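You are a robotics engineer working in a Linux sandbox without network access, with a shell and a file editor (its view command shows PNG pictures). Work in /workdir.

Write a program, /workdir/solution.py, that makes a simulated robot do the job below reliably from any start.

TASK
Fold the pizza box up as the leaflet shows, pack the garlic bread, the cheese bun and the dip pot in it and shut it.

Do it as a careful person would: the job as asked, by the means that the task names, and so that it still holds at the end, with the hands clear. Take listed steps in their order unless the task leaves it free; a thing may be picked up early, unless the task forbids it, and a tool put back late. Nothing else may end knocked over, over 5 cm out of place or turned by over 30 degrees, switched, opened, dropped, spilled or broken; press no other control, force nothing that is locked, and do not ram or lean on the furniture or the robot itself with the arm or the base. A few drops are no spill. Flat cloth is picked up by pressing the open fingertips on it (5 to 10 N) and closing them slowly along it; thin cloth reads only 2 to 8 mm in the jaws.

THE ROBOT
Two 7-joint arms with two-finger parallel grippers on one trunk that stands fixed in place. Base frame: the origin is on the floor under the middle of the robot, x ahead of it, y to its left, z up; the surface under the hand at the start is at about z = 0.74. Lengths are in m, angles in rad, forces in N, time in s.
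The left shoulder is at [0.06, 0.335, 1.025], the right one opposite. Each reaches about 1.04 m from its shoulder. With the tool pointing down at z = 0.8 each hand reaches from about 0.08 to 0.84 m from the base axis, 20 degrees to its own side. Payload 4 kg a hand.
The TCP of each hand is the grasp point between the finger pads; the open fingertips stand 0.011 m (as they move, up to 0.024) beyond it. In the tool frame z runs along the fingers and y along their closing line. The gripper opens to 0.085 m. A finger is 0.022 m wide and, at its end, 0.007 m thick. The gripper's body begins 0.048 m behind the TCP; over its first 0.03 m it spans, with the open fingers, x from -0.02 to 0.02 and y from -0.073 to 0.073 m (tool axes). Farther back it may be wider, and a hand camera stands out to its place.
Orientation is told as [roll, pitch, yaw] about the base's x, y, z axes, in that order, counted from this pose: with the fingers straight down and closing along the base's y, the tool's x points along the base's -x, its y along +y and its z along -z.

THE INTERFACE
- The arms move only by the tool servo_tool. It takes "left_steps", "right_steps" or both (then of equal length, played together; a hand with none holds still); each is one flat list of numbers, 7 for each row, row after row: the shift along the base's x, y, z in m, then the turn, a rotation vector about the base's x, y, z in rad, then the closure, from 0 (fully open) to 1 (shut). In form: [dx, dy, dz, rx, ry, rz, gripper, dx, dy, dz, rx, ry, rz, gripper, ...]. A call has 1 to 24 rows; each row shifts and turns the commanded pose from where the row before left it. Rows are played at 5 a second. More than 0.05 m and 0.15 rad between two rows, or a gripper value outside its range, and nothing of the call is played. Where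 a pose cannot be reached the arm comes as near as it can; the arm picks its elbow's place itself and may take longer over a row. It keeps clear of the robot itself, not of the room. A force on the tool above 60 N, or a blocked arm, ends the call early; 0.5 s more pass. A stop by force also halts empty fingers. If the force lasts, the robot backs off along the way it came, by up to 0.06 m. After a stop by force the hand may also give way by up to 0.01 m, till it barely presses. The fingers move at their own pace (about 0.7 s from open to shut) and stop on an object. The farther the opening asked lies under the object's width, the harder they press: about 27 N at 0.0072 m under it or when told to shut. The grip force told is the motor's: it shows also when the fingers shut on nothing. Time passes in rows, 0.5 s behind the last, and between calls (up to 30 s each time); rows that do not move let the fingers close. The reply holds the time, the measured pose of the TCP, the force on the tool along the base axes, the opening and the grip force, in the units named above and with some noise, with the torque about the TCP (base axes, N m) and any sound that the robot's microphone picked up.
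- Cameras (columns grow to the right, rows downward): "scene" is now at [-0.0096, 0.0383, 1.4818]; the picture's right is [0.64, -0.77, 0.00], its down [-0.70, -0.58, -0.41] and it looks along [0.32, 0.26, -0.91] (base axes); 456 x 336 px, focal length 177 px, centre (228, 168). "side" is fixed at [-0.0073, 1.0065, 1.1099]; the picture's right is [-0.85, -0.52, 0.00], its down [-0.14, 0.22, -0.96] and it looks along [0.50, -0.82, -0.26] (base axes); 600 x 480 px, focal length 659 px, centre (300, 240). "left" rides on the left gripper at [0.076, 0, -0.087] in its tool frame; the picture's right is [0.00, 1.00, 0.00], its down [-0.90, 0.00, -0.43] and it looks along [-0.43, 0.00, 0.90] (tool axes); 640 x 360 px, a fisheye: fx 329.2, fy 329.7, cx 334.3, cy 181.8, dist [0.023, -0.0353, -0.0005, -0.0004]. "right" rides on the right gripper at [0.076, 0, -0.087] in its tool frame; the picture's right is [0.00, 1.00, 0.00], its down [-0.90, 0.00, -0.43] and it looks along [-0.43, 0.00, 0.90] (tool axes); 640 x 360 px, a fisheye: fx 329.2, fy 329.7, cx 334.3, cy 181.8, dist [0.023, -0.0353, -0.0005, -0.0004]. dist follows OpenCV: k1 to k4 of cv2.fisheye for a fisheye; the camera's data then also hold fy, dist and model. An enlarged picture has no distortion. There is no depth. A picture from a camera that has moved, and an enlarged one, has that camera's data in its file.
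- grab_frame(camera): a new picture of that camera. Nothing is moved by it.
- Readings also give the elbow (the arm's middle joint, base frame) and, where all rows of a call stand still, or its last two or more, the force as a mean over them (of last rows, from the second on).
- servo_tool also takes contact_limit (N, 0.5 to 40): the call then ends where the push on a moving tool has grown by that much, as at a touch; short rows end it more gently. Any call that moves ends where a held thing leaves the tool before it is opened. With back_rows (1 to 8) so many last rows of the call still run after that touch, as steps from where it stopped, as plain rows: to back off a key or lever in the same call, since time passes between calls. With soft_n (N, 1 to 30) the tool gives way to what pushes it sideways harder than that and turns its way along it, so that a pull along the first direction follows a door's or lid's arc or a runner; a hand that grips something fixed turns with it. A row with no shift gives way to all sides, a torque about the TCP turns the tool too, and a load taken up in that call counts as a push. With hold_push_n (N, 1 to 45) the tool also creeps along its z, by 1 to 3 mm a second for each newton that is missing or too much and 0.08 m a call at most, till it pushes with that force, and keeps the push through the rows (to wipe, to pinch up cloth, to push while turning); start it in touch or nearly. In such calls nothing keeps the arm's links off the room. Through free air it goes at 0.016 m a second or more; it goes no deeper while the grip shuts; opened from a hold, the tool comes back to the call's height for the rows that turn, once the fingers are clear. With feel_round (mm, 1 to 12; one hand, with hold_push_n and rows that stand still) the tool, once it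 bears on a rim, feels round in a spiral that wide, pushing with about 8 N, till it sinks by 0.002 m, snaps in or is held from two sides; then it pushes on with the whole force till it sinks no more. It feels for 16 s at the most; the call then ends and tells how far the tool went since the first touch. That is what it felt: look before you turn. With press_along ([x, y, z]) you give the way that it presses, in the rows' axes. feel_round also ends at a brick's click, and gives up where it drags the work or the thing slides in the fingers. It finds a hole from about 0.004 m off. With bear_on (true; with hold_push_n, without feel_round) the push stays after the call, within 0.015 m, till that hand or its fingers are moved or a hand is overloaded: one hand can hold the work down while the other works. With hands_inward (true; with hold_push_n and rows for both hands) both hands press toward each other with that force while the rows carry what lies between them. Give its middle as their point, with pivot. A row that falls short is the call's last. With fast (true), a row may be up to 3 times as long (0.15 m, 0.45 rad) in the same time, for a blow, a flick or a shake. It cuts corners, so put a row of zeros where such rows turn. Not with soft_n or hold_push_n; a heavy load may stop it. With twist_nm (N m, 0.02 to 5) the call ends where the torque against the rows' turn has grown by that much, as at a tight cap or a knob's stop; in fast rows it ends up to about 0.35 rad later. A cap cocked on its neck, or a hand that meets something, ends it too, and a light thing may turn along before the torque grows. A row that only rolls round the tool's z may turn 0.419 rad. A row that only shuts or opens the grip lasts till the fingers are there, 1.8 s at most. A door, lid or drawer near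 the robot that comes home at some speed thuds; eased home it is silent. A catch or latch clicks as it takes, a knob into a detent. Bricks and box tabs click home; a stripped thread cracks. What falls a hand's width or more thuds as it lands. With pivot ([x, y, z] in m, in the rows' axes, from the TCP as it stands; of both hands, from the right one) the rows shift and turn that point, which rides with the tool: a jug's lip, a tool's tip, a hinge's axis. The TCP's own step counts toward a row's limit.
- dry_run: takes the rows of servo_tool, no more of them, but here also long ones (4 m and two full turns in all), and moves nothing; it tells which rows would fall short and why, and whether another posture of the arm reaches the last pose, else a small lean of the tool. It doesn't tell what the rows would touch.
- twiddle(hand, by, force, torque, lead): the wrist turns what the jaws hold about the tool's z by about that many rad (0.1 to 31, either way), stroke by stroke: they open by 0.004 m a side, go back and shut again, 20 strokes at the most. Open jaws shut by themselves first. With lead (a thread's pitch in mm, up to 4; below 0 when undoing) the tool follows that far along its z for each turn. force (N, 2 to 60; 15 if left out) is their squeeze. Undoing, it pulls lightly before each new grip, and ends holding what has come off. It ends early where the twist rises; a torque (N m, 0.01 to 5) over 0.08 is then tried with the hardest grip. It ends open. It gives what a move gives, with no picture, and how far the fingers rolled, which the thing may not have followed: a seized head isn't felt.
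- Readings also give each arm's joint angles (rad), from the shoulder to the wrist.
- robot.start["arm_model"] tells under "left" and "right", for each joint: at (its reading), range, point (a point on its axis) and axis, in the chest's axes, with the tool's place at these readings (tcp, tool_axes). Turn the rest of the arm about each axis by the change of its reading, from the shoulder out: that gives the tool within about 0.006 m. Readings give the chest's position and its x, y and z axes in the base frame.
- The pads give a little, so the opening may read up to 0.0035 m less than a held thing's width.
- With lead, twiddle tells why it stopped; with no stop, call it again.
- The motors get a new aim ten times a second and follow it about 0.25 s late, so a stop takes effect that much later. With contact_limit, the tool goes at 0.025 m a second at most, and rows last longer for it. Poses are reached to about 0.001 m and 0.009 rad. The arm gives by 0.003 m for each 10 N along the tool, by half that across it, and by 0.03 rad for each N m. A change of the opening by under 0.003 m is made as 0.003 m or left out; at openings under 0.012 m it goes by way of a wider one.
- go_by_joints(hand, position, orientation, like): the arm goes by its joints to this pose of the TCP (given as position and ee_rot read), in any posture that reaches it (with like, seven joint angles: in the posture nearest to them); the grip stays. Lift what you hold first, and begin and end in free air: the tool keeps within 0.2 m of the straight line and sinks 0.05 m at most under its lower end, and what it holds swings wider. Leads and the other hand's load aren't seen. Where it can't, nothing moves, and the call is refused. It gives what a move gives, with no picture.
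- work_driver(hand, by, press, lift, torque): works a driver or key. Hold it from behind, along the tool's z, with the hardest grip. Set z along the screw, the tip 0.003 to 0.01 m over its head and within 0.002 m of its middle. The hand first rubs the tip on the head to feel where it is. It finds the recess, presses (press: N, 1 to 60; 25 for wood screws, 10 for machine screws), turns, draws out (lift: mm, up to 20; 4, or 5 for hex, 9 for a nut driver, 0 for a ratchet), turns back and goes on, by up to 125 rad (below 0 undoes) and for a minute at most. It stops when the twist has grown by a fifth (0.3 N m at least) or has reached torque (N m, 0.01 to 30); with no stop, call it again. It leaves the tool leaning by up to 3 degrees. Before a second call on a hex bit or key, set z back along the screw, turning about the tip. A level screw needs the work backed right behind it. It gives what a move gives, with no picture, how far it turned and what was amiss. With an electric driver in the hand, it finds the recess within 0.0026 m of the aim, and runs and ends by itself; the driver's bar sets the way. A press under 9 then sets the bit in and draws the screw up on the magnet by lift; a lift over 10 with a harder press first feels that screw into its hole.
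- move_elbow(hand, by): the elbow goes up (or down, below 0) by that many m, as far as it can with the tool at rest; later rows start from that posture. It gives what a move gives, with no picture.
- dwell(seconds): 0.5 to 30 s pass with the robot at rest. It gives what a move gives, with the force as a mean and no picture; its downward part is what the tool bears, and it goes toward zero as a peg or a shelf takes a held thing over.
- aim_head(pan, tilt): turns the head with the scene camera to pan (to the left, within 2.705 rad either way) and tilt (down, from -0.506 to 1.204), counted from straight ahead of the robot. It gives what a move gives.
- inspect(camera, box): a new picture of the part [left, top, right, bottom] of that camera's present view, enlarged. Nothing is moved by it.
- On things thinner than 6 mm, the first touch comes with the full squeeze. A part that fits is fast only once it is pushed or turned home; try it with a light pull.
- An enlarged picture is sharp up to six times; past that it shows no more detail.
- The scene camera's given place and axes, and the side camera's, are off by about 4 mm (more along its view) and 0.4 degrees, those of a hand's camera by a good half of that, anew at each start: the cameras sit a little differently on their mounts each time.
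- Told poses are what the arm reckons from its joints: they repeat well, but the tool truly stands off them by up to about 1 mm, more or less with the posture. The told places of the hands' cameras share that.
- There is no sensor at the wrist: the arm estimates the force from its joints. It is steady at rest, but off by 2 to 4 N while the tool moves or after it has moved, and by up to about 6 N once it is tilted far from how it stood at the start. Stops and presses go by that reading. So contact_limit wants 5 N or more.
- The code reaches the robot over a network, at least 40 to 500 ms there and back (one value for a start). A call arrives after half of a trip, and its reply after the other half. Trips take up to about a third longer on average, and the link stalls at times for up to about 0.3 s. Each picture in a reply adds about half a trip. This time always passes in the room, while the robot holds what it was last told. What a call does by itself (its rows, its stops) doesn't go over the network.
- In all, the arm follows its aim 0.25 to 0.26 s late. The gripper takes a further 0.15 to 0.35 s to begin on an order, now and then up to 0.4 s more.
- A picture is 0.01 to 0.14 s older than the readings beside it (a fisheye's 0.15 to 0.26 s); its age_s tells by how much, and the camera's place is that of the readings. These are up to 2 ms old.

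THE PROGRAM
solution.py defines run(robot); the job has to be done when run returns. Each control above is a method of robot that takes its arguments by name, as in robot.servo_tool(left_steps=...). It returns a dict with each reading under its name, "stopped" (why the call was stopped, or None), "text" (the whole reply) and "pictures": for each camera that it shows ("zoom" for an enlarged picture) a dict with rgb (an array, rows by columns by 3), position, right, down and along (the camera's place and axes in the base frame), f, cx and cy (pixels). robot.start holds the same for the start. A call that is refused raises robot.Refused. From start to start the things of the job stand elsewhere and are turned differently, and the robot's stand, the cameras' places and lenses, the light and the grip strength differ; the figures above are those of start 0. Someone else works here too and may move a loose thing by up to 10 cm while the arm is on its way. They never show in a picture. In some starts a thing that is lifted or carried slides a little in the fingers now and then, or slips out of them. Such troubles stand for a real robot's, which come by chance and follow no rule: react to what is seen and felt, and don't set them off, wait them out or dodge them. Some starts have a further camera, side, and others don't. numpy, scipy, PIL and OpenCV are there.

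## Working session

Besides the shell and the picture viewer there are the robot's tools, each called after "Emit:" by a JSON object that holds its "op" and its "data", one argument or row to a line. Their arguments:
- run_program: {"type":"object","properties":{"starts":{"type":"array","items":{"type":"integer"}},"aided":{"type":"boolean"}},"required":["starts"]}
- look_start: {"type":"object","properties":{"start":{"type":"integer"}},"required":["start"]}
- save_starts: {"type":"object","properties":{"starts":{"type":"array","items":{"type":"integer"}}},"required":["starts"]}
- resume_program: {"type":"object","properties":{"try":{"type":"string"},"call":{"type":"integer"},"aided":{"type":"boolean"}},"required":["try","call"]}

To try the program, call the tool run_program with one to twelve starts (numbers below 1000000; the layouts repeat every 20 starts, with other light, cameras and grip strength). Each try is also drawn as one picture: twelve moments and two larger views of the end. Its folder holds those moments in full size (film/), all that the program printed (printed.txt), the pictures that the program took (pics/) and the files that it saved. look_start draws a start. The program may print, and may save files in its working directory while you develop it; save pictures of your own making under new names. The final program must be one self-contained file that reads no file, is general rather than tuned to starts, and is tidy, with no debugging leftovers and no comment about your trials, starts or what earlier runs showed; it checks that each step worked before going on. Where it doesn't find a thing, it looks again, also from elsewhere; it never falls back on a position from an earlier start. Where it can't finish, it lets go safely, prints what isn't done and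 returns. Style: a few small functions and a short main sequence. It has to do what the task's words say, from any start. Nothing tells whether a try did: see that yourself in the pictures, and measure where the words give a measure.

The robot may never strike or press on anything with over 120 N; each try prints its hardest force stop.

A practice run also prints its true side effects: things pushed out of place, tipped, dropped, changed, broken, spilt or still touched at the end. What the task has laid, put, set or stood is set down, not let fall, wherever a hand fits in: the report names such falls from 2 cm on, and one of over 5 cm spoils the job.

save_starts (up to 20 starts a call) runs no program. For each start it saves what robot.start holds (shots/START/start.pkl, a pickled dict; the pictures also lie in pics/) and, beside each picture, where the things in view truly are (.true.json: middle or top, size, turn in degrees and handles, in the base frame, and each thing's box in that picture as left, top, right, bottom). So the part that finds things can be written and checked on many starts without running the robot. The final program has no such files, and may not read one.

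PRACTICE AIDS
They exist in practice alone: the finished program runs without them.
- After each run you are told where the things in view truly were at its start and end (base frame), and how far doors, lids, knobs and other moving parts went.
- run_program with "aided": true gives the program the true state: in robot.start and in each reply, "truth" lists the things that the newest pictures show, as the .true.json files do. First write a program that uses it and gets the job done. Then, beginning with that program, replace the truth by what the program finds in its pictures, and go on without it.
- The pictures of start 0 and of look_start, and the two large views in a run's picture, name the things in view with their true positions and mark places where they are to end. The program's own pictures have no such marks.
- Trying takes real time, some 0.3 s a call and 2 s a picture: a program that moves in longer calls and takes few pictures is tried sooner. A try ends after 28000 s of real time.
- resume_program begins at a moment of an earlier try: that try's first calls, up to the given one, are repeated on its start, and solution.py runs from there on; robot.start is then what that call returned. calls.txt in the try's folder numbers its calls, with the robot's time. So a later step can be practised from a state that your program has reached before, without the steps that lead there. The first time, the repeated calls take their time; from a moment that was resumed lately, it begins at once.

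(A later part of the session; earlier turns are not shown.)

Emit:
{"op": "run_program", "data": {
  "starts": [500,501,502,503,504,505,506,507,508,509,510,511]
}}

```text
start 500: the program ran to its end; ended at 918 s after 443 calls; force stops 0; side effects: none; picture: runs/096_start500/film.png
truly, at the start (base frame, m): pizza box middle [0.465, 0.181, 0.741], turned -19.0 degrees; garlic bread middle [0.288, 0.276, 0.751], turned -94.0 degrees; pizza box inside top [0.466, 0.183, 0.743], turned -19.0 degrees; cheese bun middle [0.244, 0.143, 0.753], turned -46.0 degrees; dip pot middle [0.306, -0.037, 0.753], turned 166.0 degrees; pizza box inner wall middle [0.411, 0.025, 0.741], turned to 0.0 degrees (shut 90.0, open 0.0); pizza box wall top middle [0.42, 0.051, 0.741], turned to -0.0 degrees (shut 90.0, open 0.0); pizza box front wall middle [0.429, 0.077, 0.741], turned to -0.0 degrees (shut 90.0, open 0.0); pizza box left front ear middle [0.329, 0.109, 0.741], turned to -0.0 degrees (shut 90.0, open 0.0); pizza box right front ear middle [0.528, 0.041, 0.741], turned to -0.0 degrees (shut 90.0, open 0.0); pizza box left lid wing middle [0.446, 0.42, 0.741], turned to 0.0 degrees (shut 90.0, open 0.0); pizza box lid middle [0.536, 0.386, 0.741], turned to 0.0 degrees (shut 90.0, open 0.0); pizza box left back ear middle [0.401, 0.32, 0.741], turned to 0.0 degrees (shut 90.0, open 0.0); pizza box lid flap middle [0.569, 0.481, 0.741], turned to 0.0 degrees (shut 90.0, open 0.0); pizza box back wall middle [0.501, 0.286, 0.741], turned to -0.0 degrees (shut 90.0, open 0.0); pizza box left side middle [0.365, 0.216, 0.741], turned to 0.0 degrees (shut 90.0, open 0.0)
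truly, at the end (base frame, m): pizza box middle [0.42, -0.085, 0.741], turned -1.0 degrees; garlic bread middle [0.422, -0.036, 0.754], turned -1.0 degrees; pizza box inside top [0.42, -0.083, 0.743], turned -1.0 degrees; cheese bun middle [0.383, -0.108, 0.756], turned -47.0 degrees; dip pot middle [0.455, -0.11, 0.756], turned 165.0 degrees; pizza box wall top middle [0.418, -0.168, 0.789], turned to 91.2 degrees (shut 90.0, open 0.0); pizza box front wall middle [0.418, -0.172, 0.766], turned to 89.4 degrees (shut 90.0, open 0.0); pizza box inner wall middle [0.418, -0.165, 0.766], turned to 87.9 degrees (shut 90.0, open 0.0); pizza box lid flap middle [0.418, -0.16, 0.77], turned to 87.0 degrees (shut 90.0, open 0.0); pizza box right front ear middle [0.47, -0.169, 0.765], turned to 89.6 degrees (shut 90.0, open 0.0); pizza box left front ear middle [0.365, -0.167, 0.766], turned to 89.6 degrees (shut 90.0, open 0.0); pizza box lid middle [0.42, -0.078, 0.789], turned to 92.6 degrees (shut 90.0, open 0.0); pizza box right lid wing middle [0.495, -0.082, 0.771], turned to 96.2 degrees (shut 90.0, open 0.0); pizza box right side middle [0.501, -0.087, 0.766], turned to 90.6 degrees (shut 90.0, open 0.0); pizza box left lid wing middle [0.345, -0.079, 0.771], turned to 95.8 degrees (shut 90.0, open 0.0); pizza box left side middle [0.338, -0.083, 0.766], turned to 89.4 degrees (shut 90.0, open 0.0)
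truly, parts that move: pizza box inner wall turns from 90 (shut) to 0 (open) degrees: 0 at the start, 0 to 98.7 on the way, 87.9 at the end; pizza box wall top turns from 90 (shut) to 0 (open) degrees: -0 at the start, -0 to 98 on the way, 91.2 at the end; pizza box front wall turns from 90 (shut) to 0 (open) degrees: -0 at the start, -0 to 90.6 on the way, 89.4 at the end; pizza box left front ear turns from 90 (shut) to 0 (open) degrees: -0 at the start, -49.4 to 154.1 on the way, 89.6 at the end; pizza box right front ear turns from 90 (shut) to 0 (open) degrees: -0 at the start, -68.2 to 155.3 on the way, 89.6 at the end; pizza box left lid wing turns from 90 (shut) to 0 (open) degrees: 0 at the start, 0 to 164.1 on the way, 95.8 at the end; pizza box lid turns from 90 (shut) to 0 (open) degrees: 0 at the start, -0.8 to 92.6 on the way, 92.6 at the end; pizza box left back ear turns from 90 (shut) to 0 (open) degrees: 0 at the start, -49.3 to 159.6 on the way, 89.4 at the end
The box is folded, packed and shut.

start 501: the program ran to its end; ended at 1034 s after 454 calls; force stops 0; side effects: none; picture: runs/096_start501/film.png
truly, at the start (base frame, m): pizza box middle [0.669, -0.014, 0.741], turned -178.0 degrees; garlic bread middle [0.487, 0.177, 0.751], turned 25.0 degrees; pizza box inside top [0.669, -0.016, 0.743], turned -178.0 degrees; cheese bun middle [0.43, 0.066, 0.753], turned -160.0 degrees; dip pot middle [0.447, -0.147, 0.753], turned -94.0 degrees; pizza box right lid wing middle [0.583, -0.238, 0.741], turned to 0.0 degrees (shut 90.0, open 0.0); pizza box right back ear middle [0.568, -0.129, 0.741], turned to 0.0 degrees (shut 90.0, open 0.0); pizza box right front ear middle [0.559, 0.093, 0.741], turned to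 -0.0 degrees (shut 90.0, open 0.0); pizza box lid middle [0.678, -0.23, 0.741], turned to 0.0 degrees (shut 90.0, open 0.0); pizza box inner wall middle [0.662, 0.151, 0.741], turned to 0.0 degrees (shut 90.0, open 0.0); pizza box wall top middle [0.663, 0.124, 0.741], turned to 0.0 degrees (shut 90.0, open 0.0); pizza box back wall middle [0.674, -0.125, 0.741], turned to -0.0 degrees (shut 90.0, open 0.0); pizza box lid flap middle [0.683, -0.331, 0.741], turned to 0.0 degrees (shut 90.0, open 0.0); pizza box right side middle [0.563, -0.019, 0.741], turned to 0.0 degrees (shut 90.0, open 0.0); pizza box front wall middle [0.664, 0.096, 0.741], turned to -0.0 degrees (shut 90.0, open 0.0); pizza box left lid wing middle [0.774, -0.229, 0.741], turned to 0.0 degrees (shut 90.0, open 0.0)
truly, at the end (base frame, m): pizza box middle [0.538, 0.09, 0.741], turned -177.0 degrees; garlic bread middle [0.544, 0.041, 0.754], turned 3.0 degrees; pizza box inside top [0.538, 0.088, 0.743], turned -177.0 degrees; cheese bun middle [0.503, 0.113, 0.756], turned -162.0 degrees; dip pot middle [0.571, 0.117, 0.756], turned -95.0 degrees; pizza box wall top middle [0.533, 0.173, 0.79], turned to 88.1 degrees (shut 90.0, open 0.0); pizza box front wall middle [0.533, 0.177, 0.766], turned to 89.4 degrees (shut 90.0, open 0.0); pizza box inner wall middle [0.534, 0.17, 0.766], turned to 91.0 degrees (shut 90.0, open 0.0); pizza box lid flap middle [0.534, 0.165, 0.771], turned to 87.2 degrees (shut 90.0, open 0.0); pizza box right front ear middle [0.481, 0.171, 0.766], turned to 89.6 degrees (shut 90.0, open 0.0); pizza box left front ear middle [0.586, 0.176, 0.766], turned to 89.6 degrees (shut 90.0, open 0.0); pizza box lid middle [0.538, 0.083, 0.79], turned to 92.3 degrees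 (shut 90.0, open 0.0); pizza box right lid wing middle [0.462, 0.082, 0.771], turned to 93.5 degrees (shut 90.0, open 0.0); pizza box left lid wing middle [0.613, 0.09, 0.771], turned to 95.1 degrees (shut 90.0, open 0.0); pizza box right side middle [0.456, 0.086, 0.766], turned to 89.2 degrees (shut 90.0, open 0.0); pizza box left side middle [0.619, 0.094, 0.766], turned to 89.2 degrees (shut 90.0, open 0.0)
truly, parts that move: pizza box right lid wing turns from 90 (shut) to 0 (open) degrees: 0 at the start, 0 to 159.9 on the way, 93.5 at the end; pizza box right back ear turns from 90 (shut) to 0 (open) degrees: 0 at the start, -27.9 to 159.7 on the way, 89.4 at the end; pizza box right front ear turns from 90 (shut) to 0 (open) degrees: -0 at the start, -27.9 to 154.7 on the way, 89.6 at the end; pizza box lid turns from 90 (shut) to 0 (open) degrees: 0 at the start, -0.9 to 92.3 on the way, 92.3 at the end; pizza box inner wall turns from 90 (shut) to 0 (open) degrees: 0 at the start, 0 to 109.5 on the way, 91 at the end; pizza box wall top turns from 90 (shut) to 0 (open) degrees: 0 at the start, 0 to 98.2 on the way, 88.1 at the end; pizza box back wall turns from 90 (shut) to 0 (open) degrees: -0 at the start, -0.1 to 90.6 on the way, 87.4 at the end; pizza box lid flap turns from 90 (shut) to 0 (open) degrees: 0 at the start, 0 to 117.3 on the way, 87.2 at the end
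The box is folded, packed and shut.

start 502: the program ran to its end; ended at 981 s after 441 calls; force stops 0; side effects: none; picture: runs/096_start502/film.png
truly, at the start (base frame, m): pizza box middle [0.634, -0.053, 0.741], turned 168.0 degrees; garlic bread middle [0.469, 0.117, 0.751], turned -92.0 degrees; pizza box inside top [0.633, -0.055, 0.743], turned 168.0 degrees; cheese bun middle [0.426, -0.019, 0.753], turned 141.0 degrees; dip pot middle [0.43, -0.161, 0.753], turned 55.0 degrees; pizza box right front ear middle [0.553, 0.078, 0.741], turned to 0.0 degrees (shut 90.0, open 0.0); pizza box right lid wing middle [0.496, -0.249, 0.741], turned to 0.0 degrees (shut 90.0, open 0.0); pizza box right back ear middle [0.508, -0.14, 0.742], turned to 0.0 degrees (shut 90.0, open 0.0); pizza box lid middle [0.59, -0.265, 0.741], turned to -0.0 degrees (shut 90.0, open 0.0); pizza box inner wall middle [0.667, 0.109, 0.741], turned to 0.0 degrees (shut 90.0, open 0.0); pizza box wall top middle [0.661, 0.082, 0.741], turned to 0.0 degrees (shut 90.0, open 0.0); pizza box back wall middle [0.611, -0.162, 0.741], turned to -0.0 degrees (shut 90.0, open 0.0); pizza box front wall middle [0.656, 0.055, 0.741], turned to -0.0 degrees (shut 90.0, open 0.0); pizza box lid flap middle [0.569, -0.364, 0.741], turned to 0.0 degrees (shut 90.0, open 0.0); pizza box right side middle [0.53, -0.032, 0.741], turned to 0.0 degrees (shut 90.0, open 0.0); pizza box left lid wing middle [0.683, -0.287, 0.741], turned to 0.0 degrees (shut 90.0, open 0.0)
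truly, at the end (base frame, m): pizza box middle [0.541, 0.088, 0.741], turned 178.0 degrees; garlic bread middle [0.541, 0.038, 0.754], turned 177.0 degrees; pizza box inside top [0.541, 0.086, 0.743], turned 178.0 degrees; cheese bun middle [0.508, 0.114, 0.756], turned 144.0 degrees; dip pot middle [0.577, 0.111, 0.756], turned 53.0 degrees; pizza box wall top middle [0.544, 0.171, 0.79], turned to 89.1 degrees (shut 90.0, open 0.0); pizza box front wall middle [0.545, 0.174, 0.766], turned to 89.4 degrees (shut 90.0, open 0.0); pizza box inner wall middle [0.544, 0.167, 0.766], turned to 90.0 degrees (shut 90.0, open 0.0); pizza box lid flap middle [0.544, 0.163, 0.77], turned to 87.0 degrees (shut 90.0, open 0.0); pizza box right front ear middle [0.492, 0.173, 0.766], turned to 89.6 degrees (shut 90.0, open 0.0); pizza box left front ear middle [0.597, 0.169, 0.766], turned to 89.6 degrees (shut 90.0, open 0.0); pizza box lid middle [0.541, 0.081, 0.789], turned to 92.6 degrees (shut 90.0, open 0.0); pizza box right lid wing middle [0.466, 0.087, 0.771], turned to 95.0 degrees (shut 90.0, open 0.0); pizza box right side middle [0.46, 0.091, 0.766], turned to 89.2 degrees (shut 90.0, open 0.0); pizza box left lid wing middle [0.617, 0.081, 0.771], turned to 94.7 degrees (shut 90.0, open 0.0); pizza box left side middle [0.623, 0.085, 0.766], turned to 89.2 degrees (shut 90.0, open 0.0)
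truly, parts that move: pizza box right front ear turns from 90 (shut) to 0 (open) degrees: 0 at the start, -30.3 to 155.6 on the way, 89.6 at the end; pizza box right lid wing turns from 90 (shut) to 0 (open) degrees: 0 at the start, 0 to 162.2 on the way, 95 at the end; pizza box right back ear turns from 90 (shut) to 0 (open) degrees: 0 at the start, -30.2 to 159.6 on the way, 89.9 at the end; pizza box lid turns from 90 (shut) to 0 (open) degrees: -0 at the start, -0.8 to 92.6 on the way, 92.6 at the end; pizza box inner wall turns from 90 (shut) to 0 (open) degrees: 0 at the start, 0 to 106.7 on the way, 90 at the end; pizza box wall top turns from 90 (shut) to 0 (open) degrees: 0 at the start, 0 to 97.6 on the way, 89.1 at the end; pizza box back wall turns from 90 (shut) to 0 (open) degrees: -0 at the start, -0.1 to 90.6 on the way, 87.4 at the end; pizza box front wall turns from 90 (shut) to 0 (open) degrees: -0 at the start, -0 to 90.7 on the way, 89.4 at the end
The box is folded, packed and shut.

start 503: the program ran to its end; ended at 1064 s after 442 calls; force stops 0; side effects: none; picture: runs/096_start503/film.png
truly, at the start (base frame, m): pizza box middle [0.485, -0.042, 0.741], turned -161.0 degrees; garlic bread middle [0.404, 0.215, 0.751], turned -82.0 degrees; pizza box inside top [0.485, -0.044, 0.743], turned -161.0 degrees; cheese bun middle [0.286, -0.094, 0.753], turned 84.0 degrees; dip pot middle [0.315, -0.179, 0.753], turned 63.0 degrees; pizza box left front ear middle [0.548, 0.099, 0.741], turned to -0.0 degrees (shut 90.0, open 0.0); pizza box inner wall middle [0.431, 0.114, 0.741], turned to 0.0 degrees (shut 90.0, open 0.0); pizza box wall top middle [0.439, 0.089, 0.741], turned to -0.0 degrees (shut 90.0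, open 0.0); pizza box front wall middle [0.448, 0.063, 0.741], turned to -0.0 degrees (shut 90.0, open 0.0); pizza box right lid wing middle [0.466, -0.281, 0.741], turned to 0.0 degrees (shut 90.0, open 0.0); pizza box lid middle [0.555, -0.247, 0.741], turned to 0.0 degrees (shut 90.0, open 0.0); pizza box left side middle [0.584, -0.008, 0.741], turned to 0.0 degrees (shut 90.0, open 0.0); pizza box right back ear middle [0.421, -0.181, 0.741], turned to 0.0 degrees (shut 90.0, open 0.0); pizza box right front ear middle [0.348, 0.03, 0.741], turned to -0.0 degrees (shut 90.0, open 0.0); pizza box lid flap middle [0.588, -0.342, 0.741], turned to 0.0 degrees (shut 90.0, open 0.0); pizza box back wall middle [0.521, -0.147, 0.741], turned to -0.0 degrees (shut 90.0, open 0.0)
truly, at the end (base frame, m): pizza box middle [0.444, 0.087, 0.741], turned -177.0 degrees; garlic bread middle [0.449, 0.041, 0.754], turned -176.0 degrees; pizza box inside top [0.445, 0.086, 0.743], turned -177.0 degrees; cheese bun middle [0.407, 0.112, 0.756], turned 83.0 degrees; dip pot middle [0.479, 0.116, 0.756], turned 62.0 degrees; pizza box wall top middle [0.44, 0.171, 0.79], turned to 90.3 degrees (shut 90.0, open 0.0); pizza box front wall middle [0.44, 0.174, 0.766], turned to 89.4 degrees (shut 90.0, open 0.0); pizza box inner wall middle [0.44, 0.167, 0.766], turned to 88.8 degrees (shut 90.0, open 0.0); pizza box right front ear middle [0.387, 0.168, 0.766], turned to 89.6 degrees (shut 90.0, open 0.0); pizza box lid flap middle [0.44, 0.162, 0.769], turned to 86.9 degrees (shut 90.0, open 0.0); pizza box left front ear middle [0.492, 0.173, 0.765], turned to 89.6 degrees (shut 90.0, open 0.0); pizza box lid middle [0.445, 0.08, 0.789], turned to 92.7 degrees (shut 90.0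, open 0.0); pizza box right lid wing middle [0.37, 0.079, 0.771], turned to 96.0 degrees (shut 90.0, open 0.0); pizza box right side middle [0.363, 0.083, 0.766], turned to 89.3 degrees (shut 90.0, open 0.0); pizza box left lid wing middle [0.519, 0.087, 0.771], turned to 97.0 degrees (shut 90.0, open 0.0); pizza box left side middle [0.525, 0.092, 0.766], turned to 91.4 degrees (shut 90.0, open 0.0)
truly, parts that move: pizza box left front ear turns from 90 (shut) to 0 (open) degrees: -0 at the start, -68.4 to 154.7 on the way, 89.6 at the end; pizza box inner wall turns from 90 (shut) to 0 (open) degrees: 0 at the start, 0 to 109.2 on the way, 88.8 at the end; pizza box wall top turns from 90 (shut) to 0 (open) degrees: -0 at the start, -0 to 98.4 on the way, 90.3 at the end; pizza box front wall turns from 90 (shut) to 0 (open) degrees: -0 at the start, -0 to 90.6 on the way, 89.4 at the end; pizza box right lid wing turns from 90 (shut) to 0 (open) degrees: 0 at the start, 0 to 163.7 on the way, 96 at the end; pizza box lid turns from 90 (shut) to 0 (open) degrees: 0 at the start, -0.6 to 92.7 on the way, 92.7 at the end; pizza box left side turns from 90 (shut) to 0 (open) degrees: 0 at the start, 0 to 157.8 on the way, 91.4 at the end; pizza box right back ear turns from 90 (shut) to 0 (open) degrees: 0 at the start, -46.6 to 159.4 on the way, 89.4 at the end
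The box is folded, packed and shut.

start 504: the program ran to its end; ended at 938 s after 452 calls; force stops 0; side effects: none; picture: runs/096_start504/film.png
truly, at the start (base frame, m): pizza box middle [0.573, 0.148, 0.741], turned 28.0 degrees; garlic bread middle [0.373, 0.185, 0.751], turned -73.0 degrees; pizza box inside top [0.572, 0.15, 0.743], turned 28.0 degrees; cheese bun middle [0.467, -0.105, 0.753], turned 22.0 degrees; dip pot middle [0.411, -0.246, 0.753], turned -47.0 degrees; pizza box lid middle [0.472, 0.34, 0.741], turned to 0.0 degrees (shut 90.0, open 0.0); pizza box back wall middle [0.521, 0.246, 0.741], turned to -0.0 degrees (shut 90.0, open 0.0); pizza box left lid wing middle [0.386, 0.298, 0.741], turned to 0.0 degrees (shut 90.0, open 0.0); pizza box left back ear middle [0.428, 0.197, 0.741], turned to 0.0 degrees (shut 90.0, open 0.0); pizza box left front ear middle [0.532, 0.0, 0.741], turned to -0.0 degrees (shut 90.0, open 0.0); pizza box right lid wing middle [0.555, 0.387, 0.741], turned to 0.0 degrees (shut 90.0, open 0.0); pizza box lid flap middle [0.425, 0.429, 0.741], turned to 0.0 degrees (shut 90.0, open 0.0); pizza box right back ear middle [0.615, 0.295, 0.741], turned to 0.0 degrees (shut 90.0, open 0.0); pizza box left side middle [0.479, 0.099, 0.741], turned to 0.0 degrees (shut 90.0, open 0.0); pizza box inner wall middle [0.65, 0.002, 0.741], turned to 0.0 degrees (shut 90.0, open 0.0); pizza box wall top middle [0.637, 0.026, 0.741], turned to -0.0 degrees (shut 90.0, open 0.0)
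truly, at the end (base frame, m): pizza box middle [0.495, -0.082, 0.741], turned 1.0 degrees; garlic bread middle [0.499, -0.031, 0.754], turned 1.0 degrees; pizza box inside top [0.495, -0.08, 0.743], turned 1.0 degrees; cheese bun middle [0.461, -0.106, 0.756], turned 21.0 degrees; dip pot middle [0.533, -0.104, 0.756], turned 12.0 degrees; pizza box wall top middle [0.496, -0.165, 0.79], turned to 89.2 degrees (shut 90.0, open 0.0); pizza box front wall middle [0.496, -0.168, 0.766], turned to 89.4 degrees (shut 90.0, open 0.0); pizza box inner wall middle [0.496, -0.161, 0.766], turned to 90.0 degrees (shut 90.0, open 0.0); pizza box lid flap middle [0.496, -0.157, 0.77], turned to 87.1 degrees (shut 90.0, open 0.0); pizza box right front ear middle [0.549, -0.164, 0.766], turned to 89.6 degrees (shut 90.0, open 0.0); pizza box left front ear middle [0.444, -0.166, 0.766], turned to 89.6 degrees (shut 90.0, open 0.0); pizza box lid middle [0.495, -0.074, 0.79], turned to 92.5 degrees (shut 90.0, open 0.0); pizza box right lid wing middle [0.57, -0.076, 0.771], turned to 95.4 degrees (shut 90.0, open 0.0); pizza box left lid wing middle [0.419, -0.079, 0.771], turned to 92.5 degrees (shut 90.0, open 0.0); pizza box right side middle [0.577, -0.08, 0.766], turned to 89.2 degrees (shut 90.0, open 0.0); pizza box left side middle [0.413, -0.083, 0.766], turned to 89.2 degrees (shut 90.0, open 0.0)
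truly, parts that move: pizza box lid turns from 90 (shut) to 0 (open) degrees: 0 at the start, -0.8 to 92.5 on the way, 92.5 at the end; pizza box back wall turns from 90 (shut) to 0 (open) degrees: -0 at the start, -0.1 to 90.6 on the way, 87.4 at the end; pizza box left lid wing turns from 90 (shut) to 0 (open) degrees: 0 at the start, 0 to 158.5 on the way, 92.5 at the end; pizza box left back ear turns from 90 (shut) to 0 (open) degrees: 0 at the start, -39.2 to 158 on the way, 89.4 at the end; pizza box left front ear turns from 90 (shut) to 0 (open) degrees: -0 at the start, -39.2 to 155.5 on the way, 89.6 at the end; pizza box right lid wing turns from 90 (shut) to 0 (open) degrees: 0 at the start, 0 to 164 on the way, 95.4 at the end; pizza box lid flap turns from 90 (shut) to 0 (open) degrees: 0 at the start, 0 to 117.2 on the way, 87.1 at the end; pizza box right back ear turns from 90 (shut) to 0 (open) degrees: 0 at the start, -40.3 to 156.7 on the way, 89.4 at the end
the dip is not where it was; looking again
The box is folded, packed and shut.

start 505: the program ran to its end; ended at 945 s after 456 calls; force stops 0; side effects: none; picture: runs/096_start505/film.png
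truly, at the start (base frame, m): pizza box middle [0.664, -0.052, 0.741], turned -180.0 degrees; garlic bread middle [0.465, 0.168, 0.751], turned 45.0 degrees; pizza box inside top [0.664, -0.054, 0.743], turned -180.0 degrees; cheese bun middle [0.464, -0.123, 0.753], turned 86.0 degrees; dip pot middle [0.429, -0.321, 0.753], turned -31.0 degrees; pizza box right front ear middle [0.557, 0.06, 0.741], turned to -0.0 degrees (shut 90.0, open 0.0); pizza box inner wall middle [0.662, 0.113, 0.741], turned to 0.0 degrees (shut 90.0, open 0.0); pizza box wall top middle [0.663, 0.086, 0.741], turned to -0.0 degrees (shut 90.0, open 0.0); pizza box front wall middle [0.663, 0.059, 0.741], turned to -0.0 degrees (shut 90.0, open 0.0); pizza box right lid wing middle [0.569, -0.272, 0.741], turned to 0.0 degrees (shut 90.0, open 0.0); pizza box right side middle [0.558, -0.053, 0.741], turned to 0.0 degrees (shut 90.0, open 0.0); pizza box right back ear middle [0.559, -0.163, 0.741], turned to 0.0 degrees (shut 90.0, open 0.0); pizza box lid middle [0.665, -0.268, 0.741], turned to 0.0 degrees (shut 90.0, open 0.0); pizza box left front ear middle [0.768, 0.061, 0.741], turned to -0.0 degrees (shut 90.0, open 0.0); pizza box back wall middle [0.664, -0.163, 0.741], turned to -0.0 degrees (shut 90.0, open 0.0); pizza box lid flap middle [0.666, -0.369, 0.741], turned to 0.0 degrees (shut 90.0, open 0.0)
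truly, at the end (base frame, m): pizza box middle [0.544, 0.093, 0.741], turned 179.0 degrees; garlic bread middle [0.549, 0.045, 0.754], turned -1.0 degrees; pizza box inside top [0.544, 0.091, 0.743], turned 179.0 degrees; cheese bun middle [0.513, 0.119, 0.756], turned 85.0 degrees; dip pot middle [0.584, 0.118, 0.756], turned -33.0 degrees; pizza box wall top middle [0.546, 0.177, 0.79], turned to 88.7 degrees (shut 90.0, open 0.0); pizza box front wall middle [0.546, 0.18, 0.766], turned to 89.4 degrees (shut 90.0, open 0.0); pizza box inner wall middle [0.546, 0.173, 0.766], turned to 90.5 degrees (shut 90.0, open 0.0); pizza box lid flap middle [0.546, 0.168, 0.77], turned to 87.1 degrees (shut 90.0, open 0.0); pizza box left front ear middle [0.598, 0.176, 0.766], turned to 89.6 degrees (shut 90.0, open 0.0); pizza box right front ear middle [0.493, 0.177, 0.766], turned to 89.6 degrees (shut 90.0, open 0.0); pizza box lid middle [0.544, 0.086, 0.79], turned to 92.4 degrees (shut 90.0, open 0.0); pizza box left lid wing middle [0.62, 0.088, 0.771], turned to 94.1 degrees (shut 90.0, open 0.0); pizza box left side middle [0.626, 0.092, 0.766], turned to 89.2 degrees (shut 90.0, open 0.0); pizza box right lid wing middle [0.469, 0.09, 0.771], turned to 93.5 degrees (shut 90.0, open 0.0); pizza box right side middle [0.463, 0.094, 0.766], turned to 89.2 degrees (shut 90.0, open 0.0)
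truly, parts that move: pizza box right front ear turns from 90 (shut) to 0 (open) degrees: -0 at the start, -34.2 to 152.8 on the way, 89.6 at the end; pizza box inner wall turns from 90 (shut) to 0 (open) degrees: 0 at the start, 0 to 107.8 on the way, 90.5 at the end; pizza box wall top turns from 90 (shut) to 0 (open) degrees: -0 at the start, -0 to 97.7 on the way, 88.7 at the end; pizza box front wall turns from 90 (shut) to 0 (open) degrees: -0 at the start, -0 to 90.7 on the way, 89.4 at the end; pizza box right lid wing turns from 90 (shut) to 0 (open) degrees: 0 at the start, 0 to 160.3 on the way, 93.5 at the end; pizza box right side turns from 90 (shut) to 0 (open) degrees: 0 at the start, 0 to 148.2 on the way, 89.2 at the end; pizza box right back ear turns from 90 (shut) to 0 (open) degrees: 0 at the start, -34.1 to 157.5 on the way, 89.4 at the end; pizza box lid turns from 90 (shut) to 0 (open) degrees: 0 at the start, -0.8 to 92.4 on the way, 92.4 at the end
The box is folded, packed and shut.

start 506: the program ran to its end; ended at 884 s after 433 calls; force stops 0; side effects: none; picture: runs/096_start506/film.png
truly, at the start (base frame, m): pizza box middle [0.497, 0.044, 0.741], turned -172.0 degrees; garlic bread middle [0.406, 0.319, 0.751], turned 70.0 degrees; pizza box inside top [0.497, 0.043, 0.743], turned -172.0 degrees; cheese bun middle [0.319, 0.005, 0.753], turned 13.0 degrees; dip pot middle [0.346, -0.17, 0.753], turned -59.0 degrees; pizza box inner wall middle [0.474, 0.208, 0.741], turned to 0.0 degrees (shut 90.0, open 0.0); pizza box right back ear middle [0.408, -0.08, 0.741], turned to 0.0 degrees (shut 90.0, open 0.0); pizza box right lid wing middle [0.433, -0.186, 0.741], turned to 0.0 degrees (shut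 90.0, open 0.0); pizza box back wall middle [0.513, -0.065, 0.741], turned to -0.0 degrees (shut 90.0, open 0.0); pizza box wall top middle [0.478, 0.181, 0.741], turned to -0.0 degrees (shut 90.0, open 0.0); pizza box lid middle [0.527, -0.17, 0.741], turned to 0.0 degrees (shut 90.0, open 0.0); pizza box left front ear middle [0.586, 0.17, 0.741], turned to -0.0 degrees (shut 90.0, open 0.0); pizza box front wall middle [0.482, 0.154, 0.741], turned to -0.0 degrees (shut 90.0, open 0.0); pizza box right side middle [0.392, 0.029, 0.741], turned to 0.0 degrees (shut 90.0, open 0.0); pizza box lid flap middle [0.541, -0.27, 0.741], turned to 0.0 degrees (shut 90.0, open 0.0); pizza box left lid wing middle [0.622, -0.16, 0.741], turned to 0.0 degrees (shut 90.0, open 0.0)
truly, at the end (base frame, m): pizza box middle [0.453, 0.082, 0.741], turned -178.0 degrees; garlic bread middle [0.456, 0.033, 0.754], turned 1.0 degrees; pizza box inside top [0.453, 0.08, 0.743], turned -178.0 degrees; cheese bun middle [0.418, 0.106, 0.756], turned 12.0 degrees; dip pot middle [0.487, 0.108, 0.756], turned -59.0 degrees; pizza box wall top middle [0.45, 0.165, 0.79], turned to 89.9 degrees (shut 90.0, open 0.0); pizza box front wall middle [0.45, 0.169, 0.766], turned to 89.4 degrees (shut 90.0, open 0.0); pizza box inner wall middle [0.45, 0.161, 0.766], turned to 89.2 degrees (shut 90.0, open 0.0); pizza box lid flap middle [0.45, 0.157, 0.769], turned to 86.8 degrees (shut 90.0, open 0.0); pizza box left front ear middle [0.502, 0.167, 0.766], turned to 89.6 degrees (shut 90.0, open 0.0); pizza box right front ear middle [0.398, 0.163, 0.766], turned to 89.6 degrees (shut 90.0, open 0.0); pizza box lid middle [0.453, 0.075, 0.789], turned to 92.8 degrees (shut 90.0, open 0.0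); pizza box left lid wing middle [0.528, 0.08, 0.771], turned to 96.2 degrees (shut 90.0, open 0.0); pizza box left side middle [0.534, 0.084, 0.766], turned to 89.8 degrees (shut 90.0, open 0.0); pizza box right lid wing middle [0.378, 0.075, 0.771], turned to 95.2 degrees (shut 90.0, open 0.0); pizza box right side middle [0.371, 0.079, 0.766], turned to 89.3 degrees (shut 90.0, open 0.0)
truly, parts that move: pizza box inner wall turns from 90 (shut) to 0 (open) degrees: 0 at the start, 0 to 110.5 on the way, 89.2 at the end; pizza box right back ear turns from 90 (shut) to 0 (open) degrees: 0 at the start, -40.8 to 159.3 on the way, 89.4 at the end; pizza box right lid wing turns from 90 (shut) to 0 (open) degrees: 0 at the start, 0 to 163.2 on the way, 95.2 at the end; pizza box back wall turns from 90 (shut) to 0 (open) degrees: -0 at the start, -0.1 to 90.7 on the way, 87.4 at the end; pizza box wall top turns from 90 (shut) to 0 (open) degrees: -0 at the start, -0 to 98.3 on the way, 89.9 at the end; pizza box lid turns from 90 (shut) to 0 (open) degrees: 0 at the start, -0.8 to 92.8 on the way, 92.8 at the end; pizza box left front ear turns from 90 (shut) to 0 (open) degrees: -0 at the start, -59.7 to 153.8 on the way, 89.6 at the end; pizza box front wall turns from 90 (shut) to 0 (open) degrees: -0 at the start, -0 to 90.6 on the way, 89.4 at the end
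The box is folded, packed and shut.

start 507: the program ran to its end; ended at 959 s after 457 calls; force stops 0; side effects: none; picture: runs/096_start507/film.png
truly, at the start (base frame, m): pizza box middle [0.526, -0.073, 0.741], turned 178.0 degrees; garlic bread middle [0.349, 0.13, 0.751], turned -99.0 degrees; pizza box inside top [0.526, -0.075, 0.743], turned 178.0 degrees; cheese bun middle [0.342, -0.089, 0.753], turned -100.0 degrees; dip pot middle [0.341, -0.173, 0.753], turned 42.0 degrees; pizza box lid middle [0.519, -0.289, 0.741], turned to 0.0 degrees (shut 90.0, open 0.0); pizza box right lid wing middle [0.423, -0.29, 0.741], turned to 0.0 degrees (shut 90.0, open 0.0); pizza box back wall middle [0.522, -0.184, 0.741], turned to -0.0 degrees (shut 90.0, open 0.0); pizza box right back ear middle [0.417, -0.18, 0.741], turned to 0.0 degrees (shut 90.0, open 0.0); pizza box left lid wing middle [0.614, -0.296, 0.741], turned to 0.0 degrees (shut 90.0, open 0.0); pizza box lid flap middle [0.516, -0.39, 0.741], turned to 0.0 degrees (shut 90.0, open 0.0); pizza box left back ear middle [0.628, -0.187, 0.741], turned to 0.0 degrees (shut 90.0, open 0.0); pizza box right front ear middle [0.424, 0.042, 0.741], turned to -0.0 degrees (shut 90.0, open 0.0); pizza box inner wall middle [0.531, 0.092, 0.741], turned to 0.0 degrees (shut 90.0, open 0.0); pizza box wall top middle [0.53, 0.065, 0.741], turned to -0.0 degrees (shut 90.0, open 0.0); pizza box right side middle [0.42, -0.07, 0.741], turned to 0.0 degrees (shut 90.0, open 0.0)
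truly, at the end (base frame, m): pizza box middle [0.457, 0.089, 0.741], turned -179.0 degrees; garlic bread middle [0.46, 0.04, 0.754], turned -180.0 degrees; pizza box inside top [0.457, 0.088, 0.743], turned -179.0 degrees; cheese bun middle [0.423, 0.114, 0.756], turned -161.0 degrees; dip pot middle [0.494, 0.114, 0.756], turned 36.0 degrees; pizza box wall top middle [0.456, 0.173, 0.79], turned to 90.1 degrees (shut 90.0, open 0.0); pizza box front wall middle [0.456, 0.176, 0.766], turned to 89.4 degrees (shut 90.0, open 0.0); pizza box inner wall middle [0.456, 0.169, 0.766], turned to 89.1 degrees (shut 90.0, open 0.0); pizza box lid flap middle [0.456, 0.165, 0.77], turned to 86.9 degrees (shut 90.0, open 0.0); pizza box right front ear middle [0.403, 0.172, 0.766], turned to 89.6 degrees (shut 90.0, open 0.0); pizza box left front ear middle [0.508, 0.173, 0.766], turned to 89.6 degrees (shut 90.0, open 0.0); pizza box lid middle [0.457, 0.082, 0.789], turned to 92.7 degrees (shut 90.0, open 0.0); pizza box right lid wing middle [0.381, 0.085, 0.771], turned to 95.3 degrees (shut 90.0, open 0.0); pizza box right side middle [0.375, 0.089, 0.766], turned to 89.2 degrees (shut 90.0, open 0.0); pizza box left lid wing middle [0.532, 0.086, 0.771], turned to 96.8 degrees (shut 90.0, open 0.0); pizza box left side middle [0.538, 0.09, 0.766], turned to 89.8 degrees (shut 90.0, open 0.0)
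truly, parts that move: pizza box lid turns from 90 (shut) to 0 (open) degrees: 0 at the start, -0.9 to 92.7 on the way, 92.7 at the end; pizza box right lid wing turns from 90 (shut) to 0 (open) degrees: 0 at the start, 0 to 163.3 on the way, 95.3 at the end; pizza box back wall turns from 90 (shut) to 0 (open) degrees: -0 at the start, -0.1 to 90.6 on the way, 87.4 at the end; pizza box right back ear turns from 90 (shut) to 0 (open) degrees: 0 at the start, -41.7 to 157.8 on the way, 89.4 at the end; pizza box left lid wing turns from 90 (shut) to 0 (open) degrees: 0 at the start, 0 to 165.9 on the way, 96.8 at the end; pizza box lid flap turns from 90 (shut) to 0 (open) degrees: 0 at the start, 0 to 119.2 on the way, 86.9 at the end; pizza box left back ear turns from 90 (shut) to 0 (open) degrees: 0 at the start, -54 to 159.8 on the way, 89.4 at the end; pizza box right front ear turns from 90 (shut) to 0 (open) degrees: -0 at the start, -41.7 to 155.3 on the way, 89.6 at the end
the food slipped from the fingers; looking again
The box is folded, packed and shut.

start 508: the program ran to its end; ended at 971 s after 440 calls; force stops 0; side effects: none; picture: runs/096_start508/film.png
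truly, at the start (base frame, m): pizza box middle [0.463, 0.09, 0.741], turned -174.0 degrees; garlic bread middle [0.236, 0.094, 0.751], turned -81.0 degrees; pizza box inside top [0.463, 0.089, 0.743], turned -174.0 degrees; cheese bun middle [0.253, -0.045, 0.753], turned 25.0 degrees; dip pot middle [0.229, -0.185, 0.753], turned 29.0 degrees; pizza box lid middle [0.487, -0.125, 0.741], turned to 0.0 degrees (shut 90.0, open 0.0); pizza box left lid wing middle [0.582, -0.117, 0.741], turned to 0.0 degrees (shut 90.0, open 0.0); pizza box lid flap middle [0.498, -0.225, 0.741], turned to 0.0 degrees (shut 90.0, open 0.0); pizza box back wall middle [0.475, -0.02, 0.741], turned to -0.0 degrees (shut 90.0, open 0.0); pizza box left back ear middle [0.58, -0.008, 0.741], turned to 0.0 degrees (shut 90.0, open 0.0); pizza box right lid wing middle [0.392, -0.138, 0.741], turned to 0.0 degrees (shut 90.0, open 0.0); leaflet middle [0.732, 0.025, 0.873], turned -88.0 degrees; pizza box front wall middle [0.451, 0.2, 0.741], turned to -0.0 degrees (shut 90.0, open 0.0); pizza box right back ear middle [0.37, -0.031, 0.741], turned to 0.0 degrees (shut 90.0, open 0.0); pizza box wall top middle [0.448, 0.228, 0.741], turned to -0.0 degrees (shut 90.0, open 0.0); pizza box inner wall middle [0.445, 0.254, 0.741], turned to 0.0 degrees (shut 90.0, open 0.0)
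truly, at the end (base frame, m): pizza box middle [0.435, 0.095, 0.741], turned 180.0 degrees; garlic bread middle [0.437, 0.046, 0.754], turned 179.0 degrees; pizza box inside top [0.435, 0.093, 0.743], turned 180.0 degrees; cheese bun middle [0.401, 0.119, 0.756], turned 25.0 degrees; dip pot middle [0.472, 0.118, 0.756], turned 30.0 degrees; pizza box wall top middle [0.435, 0.178, 0.79], turned to 90.6 degrees (shut 90.0, open 0.0); pizza box front wall middle [0.435, 0.182, 0.766], turned to 89.4 degrees (shut 90.0, open 0.0); pizza box inner wall middle [0.435, 0.174, 0.766], turned to 88.6 degrees (shut 90.0, open 0.0); pizza box lid flap middle [0.435, 0.17, 0.769], turned to 86.8 degrees (shut 90.0, open 0.0); pizza box left front ear middle [0.487, 0.178, 0.765], turned to 89.6 degrees (shut 90.0, open 0.0); pizza box right front ear middle [0.383, 0.178, 0.766], turned to 89.6 degrees (shut 90.0, open 0.0); pizza box lid middle [0.435, 0.088, 0.789], turned to 92.8 degrees (shut 90.0, open 0.0); pizza box left lid wing middle [0.509, 0.091, 0.771], turned to 97.9 degrees (shut 90.0, open 0.0); pizza box left side middle [0.516, 0.095, 0.766], turned to 90.6 degrees (shut 90.0, open 0.0); pizza box right lid wing middle [0.36, 0.091, 0.771], turned to 94.5 degrees (shut 90.0, open 0.0); pizza box right side middle [0.353, 0.095, 0.766], turned to 89.4 degrees (shut 90.0, open 0.0)
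truly, parts that move: pizza box lid turns from 90 (shut) to 0 (open) degrees: 0 at the start, -0.8 to 92.8 on the way, 92.8 at the end; pizza box left lid wing turns from 90 (shut) to 0 (open) degrees: 0 at the start, 0 to 167.2 on the way, 97.9 at the end; pizza box lid flap turns from 90 (shut) to 0 (open) degrees: 0 at the start, 0 to 120.3 on the way, 86.8 at the end; pizza box back wall turns from 90 (shut) to 0 (open) degrees: -0 at the start, -0.1 to 90.6 on the way, 87.4 at the end; pizza box left back ear turns from 90 (shut) to 0 (open) degrees: 0 at the start, -68 to 160.1 on the way, 89.4 at the end; pizza box right lid wing turns from 90 (shut) to 0 (open) degrees: 0 at the start, 0 to 161.2 on the way, 94.5 at the end; pizza box front wall turns from 90 (shut) to 0 (open) degrees: -0 at the start, -0 to 90.6 on the way, 89.4 at the end; pizza box right back ear turns from 90 (shut) to 0 (open) degrees: 0 at the start, -49.8 to 158.4 on the way, 89.4 at the end
The box is folded, packed and shut.

start 509: the program ran to its end; ended at 1102 s after 457 calls; force stops 0; side effects: none; picture: runs/096_start509/film.png
truly, at the start (base frame, m): pizza box middle [0.588, -0.084, 0.741], turned -170.0 degrees; garlic bread middle [0.438, 0.129, 0.751], turned -83.0 degrees; pizza box inside top [0.588, -0.086, 0.743], turned -170.0 degrees; cheese bun middle [0.421, -0.037, 0.753], turned 175.0 degrees; dip pot middle [0.438, -0.249, 0.753], turned 177.0 degrees; pizza box right lid wing middle [0.532, -0.317, 0.741], turned to 0.0 degrees (shut 90.0, open 0.0); pizza box lid middle [0.626, -0.297, 0.741], turned to 0.0 degrees (shut 90.0, open 0.0); pizza box lid flap middle [0.644, -0.396, 0.741], turned to 0.0 degrees (shut 90.0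, open 0.0); pizza box right back ear middle [0.503, -0.211, 0.741], turned to 0.0 degrees (shut 90.0, open 0.0); pizza box back wall middle [0.607, -0.193, 0.741], turned to -0.0 degrees (shut 90.0, open 0.0); pizza box left lid wing middle [0.721, -0.283, 0.741], turned to 0.0 degrees (shut 90.0, open 0.0); pizza box inner wall middle [0.559, 0.078, 0.741], turned to 0.0 degrees (shut 90.0, open 0.0); pizza box right front ear middle [0.464, 0.008, 0.741], turned to -0.0 degrees (shut 90.0, open 0.0); pizza box wall top middle [0.563, 0.052, 0.741], turned to -0.0 degrees (shut 90.0, open 0.0); pizza box front wall middle [0.568, 0.025, 0.741], turned to -0.0 degrees (shut 90.0, open 0.0); pizza box right side middle [0.484, -0.103, 0.741], turned to 0.0 degrees (shut 90.0, open 0.0)
truly, at the end (base frame, m): pizza box middle [0.54, 0.096, 0.741], turned 180.0 degrees; garlic bread middle [0.544, 0.048, 0.754], turned 179.0 degrees; pizza box inside top [0.54, 0.095, 0.743], turned 180.0 degrees; cheese bun middle [0.508, 0.123, 0.756], turned 174.0 degrees; dip pot middle [0.579, 0.122, 0.756], turned 177.0 degrees; pizza box wall top middle [0.541, 0.18, 0.79], turned to 89.2 degrees (shut 90.0, open 0.0); pizza box front wall middle [0.541, 0.183, 0.766], turned to 89.4 degrees (shut 90.0, open 0.0); pizza box inner wall middle [0.541, 0.176, 0.766], turned to 90.0 degrees (shut 90.0, open 0.0); pizza box right front ear middle [0.488, 0.18, 0.766], turned to 89.6 degrees (shut 90.0, open 0.0); pizza box lid flap middle [0.541, 0.172, 0.769], turned to 86.6 degrees (shut 90.0, open 0.0); pizza box left front ear middle [0.593, 0.179, 0.766], turned to 89.6 degrees (shut 90.0, open 0.0); pizza box lid middle [0.54, 0.089, 0.789], turned to 93.0 degrees (shut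 90.0, open 0.0); pizza box right side middle [0.458, 0.097, 0.766], turned to 89.3 degrees (shut 90.0, open 0.0); pizza box right lid wing middle [0.465, 0.093, 0.77], turned to 94.5 degrees (shut 90.0, open 0.0); pizza box left side middle [0.622, 0.096, 0.766], turned to 89.3 degrees (shut 90.0, open 0.0); pizza box left lid wing middle [0.616, 0.092, 0.77], turned to 94.2 degrees (shut 90.0, open 0.0)
truly, parts that move: pizza box right lid wing turns from 90 (shut) to 0 (open) degrees: 0 at the start, 0 to 161.7 on the way, 94.5 at the end; pizza box lid turns from 90 (shut) to 0 (open) degrees: 0 at the start, -0.7 to 93 on the way, 93 at the end; pizza box lid flap turns from 90 (shut) to 0 (open) degrees: 0 at the start, 0 to 118.4 on the way, 86.6 at the end; pizza box right back ear turns from 90 (shut) to 0 (open) degrees: 0 at the start, -44.4 to 157 on the way, 89.4 at the end; pizza box back wall turns from 90 (shut) to 0 (open) degrees: -0 at the start, -0.1 to 90.6 on the way, 87.4 at the end; pizza box left lid wing turns from 90 (shut) to 0 (open) degrees: 0 at the start, 0 to 161.2 on the way, 94.2 at the end; pizza box inner wall turns from 90 (shut) to 0 (open) degrees: 0 at the start, 0 to 108.3 on the way, 90 at the end; pizza box right front ear turns from 90 (shut) to 0 (open) degrees: -0 at the start, -44.4 to 155.1 on the way, 89.6 at the end
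The box is folded, packed and shut.

start 510: the program ran to its end; ended at 907 s after 458 calls; force stops 0; side effects: none; picture: runs/096_start510/film.png
truly, at the start (base frame, m): pizza box middle [0.626, -0.079, 0.741], turned -8.0 degrees; garlic bread middle [0.449, -0.06, 0.751], turned -124.0 degrees; pizza box inside top [0.627, -0.077, 0.743], turned -8.0 degrees; cheese bun middle [0.45, -0.186, 0.753], turned -156.0 degrees; dip pot middle [0.436, -0.271, 0.753], turned 24.0 degrees; pizza box left back ear middle [0.536, 0.044, 0.741], turned to 0.0 degrees (shut 90.0, open 0.0); pizza box left side middle [0.522, -0.065, 0.741], turned to 0.0 degrees (shut 90.0, open 0.0); pizza box left lid wing middle [0.561, 0.151, 0.741], turned to 0.0 degrees (shut 90.0, open 0.0); pizza box back wall middle [0.641, 0.031, 0.741], turned to -0.0 degrees (shut 90.0, open 0.0); pizza box left front ear middle [0.507, -0.176, 0.741], turned to -0.0 degrees (shut 90.0, open 0.0); pizza box lid middle [0.655, 0.136, 0.741], turned to 0.0 degrees (shut 90.0, open 0.0); pizza box inner wall middle [0.604, -0.242, 0.741], turned to 0.0 degrees (shut 90.0, open 0.0); pizza box front wall middle [0.612, -0.189, 0.741], turned to -0.0 degrees (shut 90.0, open 0.0); pizza box wall top middle [0.608, -0.216, 0.741], turned to -0.0 degrees (shut 90.0, open 0.0); pizza box right back ear middle [0.745, 0.017, 0.741], turned to 0.0 degrees (shut 90.0, open 0.0); pizza box lid flap middle [0.668, 0.236, 0.741], turned to 0.0 degrees (shut 90.0, open 0.0)
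truly, at the end (base frame, m): pizza box middle [0.537, -0.09, 0.741], turned -2.0 degrees; garlic bread middle [0.544, -0.043, 0.754], turned -1.0 degrees; pizza box inside top [0.537, -0.088, 0.743], turned -2.0 degrees; cheese bun middle [0.507, -0.115, 0.756], turned -150.0 degrees; dip pot middle [0.578, -0.117, 0.756], turned 80.0 degrees; pizza box wall top middle [0.535, -0.173, 0.79], turned to 89.5 degrees (shut 90.0, open 0.0); pizza box front wall middle [0.535, -0.177, 0.766], turned to 89.4 degrees (shut 90.0, open 0.0); pizza box inner wall middle [0.535, -0.17, 0.766], turned to 89.7 degrees (shut 90.0, open 0.0); pizza box lid flap middle [0.535, -0.165, 0.77], turned to 87.0 degrees (shut 90.0, open 0.0); pizza box right front ear middle [0.587, -0.175, 0.766], turned to 89.6 degrees (shut 90.0, open 0.0); pizza box left front ear middle [0.482, -0.172, 0.766], turned to 89.6 degrees (shut 90.0, open 0.0); pizza box lid middle [0.538, -0.083, 0.79], turned to 92.5 degrees (shut 90.0, open 0.0); pizza box right lid wing middle [0.613, -0.088, 0.771], turned to 95.2 degrees (shut 90.0, open 0.0); pizza box right side middle [0.619, -0.092, 0.766], turned to 89.3 degrees (shut 90.0, open 0.0); pizza box left lid wing middle [0.462, -0.084, 0.771], turned to 93.8 degrees (shut 90.0, open 0.0); pizza box left side middle [0.456, -0.087, 0.766], turned to 89.2 degrees (shut 90.0, open 0.0)
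truly, parts that move: pizza box left back ear turns from 90 (shut) to 0 (open) degrees: 0 at the start, -33.2 to 159 on the way, 89.4 at the end; pizza box left side turns from 90 (shut) to 0 (open) degrees: 0 at the start, 0 to 148 on the way, 89.2 at the end; pizza box left lid wing turns from 90 (shut) to 0 (open) degrees: 0 at the start, 0 to 160.5 on the way, 93.8 at the end; pizza box back wall turns from 90 (shut) to 0 (open) degrees: -0 at the start, -0.1 to 90.6 on the way, 87.4 at the end; pizza box left front ear turns from 90 (shut) to 0 (open) degrees: -0 at the start, -33.3 to 153.6 on the way, 89.6 at the end; pizza box lid turns from 90 (shut) to 0 (open) degrees: 0 at the start, -0.9 to 92.5 on the way, 92.5 at the end; pizza box inner wall turns from 90 (shut) to 0 (open) degrees: 0 at the start, 0 to 98.9 on the way, 89.7 at the end; pizza box front wall turns from 90 (shut) to 0 (open) degrees: -0 at the start, -0 to 90.6 on the way, 89.4 at the end
the food slipped from the fingers; looking again
The box is folded, packed and shut.

start 511: the program ran to its end; ended at 964 s after 439 calls; force stops 0; side effects: none; picture: runs/096_start511/film.png
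truly, at the start (base frame, m): pizza box middle [0.581, -0.095, 0.741], turned 168.0 degrees; garlic bread middle [0.418, 0.064, 0.751], turned -105.0 degrees; pizza box inside top [0.581, -0.096, 0.743], turned 168.0 degrees; cheese bun middle [0.404, -0.244, 0.753], turned 57.0 degrees; dip pot middle [0.395, -0.066, 0.753], turned 47.0 degrees; pizza box lid flap middle [0.515, -0.405, 0.741], turned to 0.0 degrees (shut 90.0, open 0.0); pizza box lid middle [0.536, -0.306, 0.741], turned to 0.0 degrees (shut 90.0, open 0.0); pizza box right lid wing middle [0.442, -0.289, 0.741], turned to -0.0 degrees (shut 90.0, open 0.0); pizza box left lid wing middle [0.629, -0.329, 0.741], turned to 0.0 degrees (shut 90.0, open 0.0); pizza box back wall middle [0.558, -0.203, 0.741], turned to -0.0 degrees (shut 90.0, open 0.0); pizza box right back ear middle [0.455, -0.181, 0.741], turned to 0.0 degrees (shut 90.0, open 0.0); pizza box left back ear middle [0.661, -0.224, 0.741], turned to 0.0 degrees (shut 90.0, open 0.0); pizza box right front ear middle [0.501, 0.037, 0.741], turned to 0.0 degrees (shut 90.0, open 0.0); pizza box right side middle [0.478, -0.073, 0.741], turned to 0.0 degrees (shut 90.0, open 0.0); pizza box inner wall middle [0.615, 0.067, 0.741], turned to -0.0 degrees (shut 90.0, open 0.0); pizza box wall top middle [0.61, 0.041, 0.741], turned to -0.0 degrees (shut 90.0, open 0.0)
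truly, at the end (base frame, m): pizza box middle [0.495, 0.097, 0.741], turned -179.0 degrees; garlic bread middle [0.499, 0.05, 0.754], turned -178.0 degrees; pizza box inside top [0.495, 0.095, 0.743], turned -179.0 degrees; cheese bun middle [0.459, 0.12, 0.756], turned 58.0 degrees; dip pot middle [0.53, 0.123, 0.756], turned 48.0 degrees; pizza box wall top middle [0.493, 0.181, 0.79], turned to 89.6 degrees (shut 90.0, open 0.0); pizza box front wall middle [0.493, 0.184, 0.766], turned to 89.4 degrees (shut 90.0, open 0.0); pizza box inner wall middle [0.493, 0.177, 0.766], turned to 89.5 degrees (shut 90.0, open 0.0); pizza box lid flap middle [0.493, 0.172, 0.769], turned to 87.0 degrees (shut 90.0, open 0.0); pizza box right front ear middle [0.441, 0.179, 0.766], turned to 89.6 degrees (shut 90.0, open 0.0); pizza box left front ear middle [0.545, 0.181, 0.766], turned to 89.6 degrees (shut 90.0, open 0.0); pizza box lid middle [0.495, 0.09, 0.789], turned to 92.7 degrees (shut 90.0, open 0.0); pizza box right lid wing middle [0.419, 0.092, 0.771], turned to 95.8 degrees (shut 90.0, open 0.0); pizza box right side middle [0.413, 0.096, 0.766], turned to 89.2 degrees (shut 90.0, open 0.0); pizza box left lid wing middle [0.57, 0.094, 0.771], turned to 96.3 degrees (shut 90.0, open 0.0); pizza box left side middle [0.576, 0.098, 0.766], turned to 89.8 degrees (shut 90.0, open 0.0)
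truly, parts that move: pizza box lid flap turns from 90 (shut) to 0 (open) degrees: 0 at the start, 0 to 119.6 on the way, 87 at the end; pizza box lid turns from 90 (shut) to 0 (open) degrees: 0 at the start, -0.7 to 92.7 on the way, 92.7 at the end; pizza box right lid wing turns from 90 (shut) to 0 (open) degrees: -0 at the start, -0 to 163.5 on the way, 95.8 at the end; pizza box left lid wing turns from 90 (shut) to 0 (open) degrees: 0 at the start, 0 to 164.8 on the way, 96.3 at the end; pizza box back wall turns from 90 (shut) to 0 (open) degrees: -0 at the start, -0.1 to 90.7 on the way, 87.5 at the end; pizza box right back ear turns from 90 (shut) to 0 (open) degrees: 0 at the start, -36.1 to 156.9 on the way, 90.9 at the end; pizza box left back ear turns from 90 (shut) to 0 (open) degrees: 0 at the start, -54.1 to 159.8 on the way, 90.8 at the end; pizza box right front ear turns from 90 (shut) to 0 (open) degrees: 0 at the start, -36.2 to 153.3 on the way, 89.6 at the end
The box is folded, packed and shut.
```

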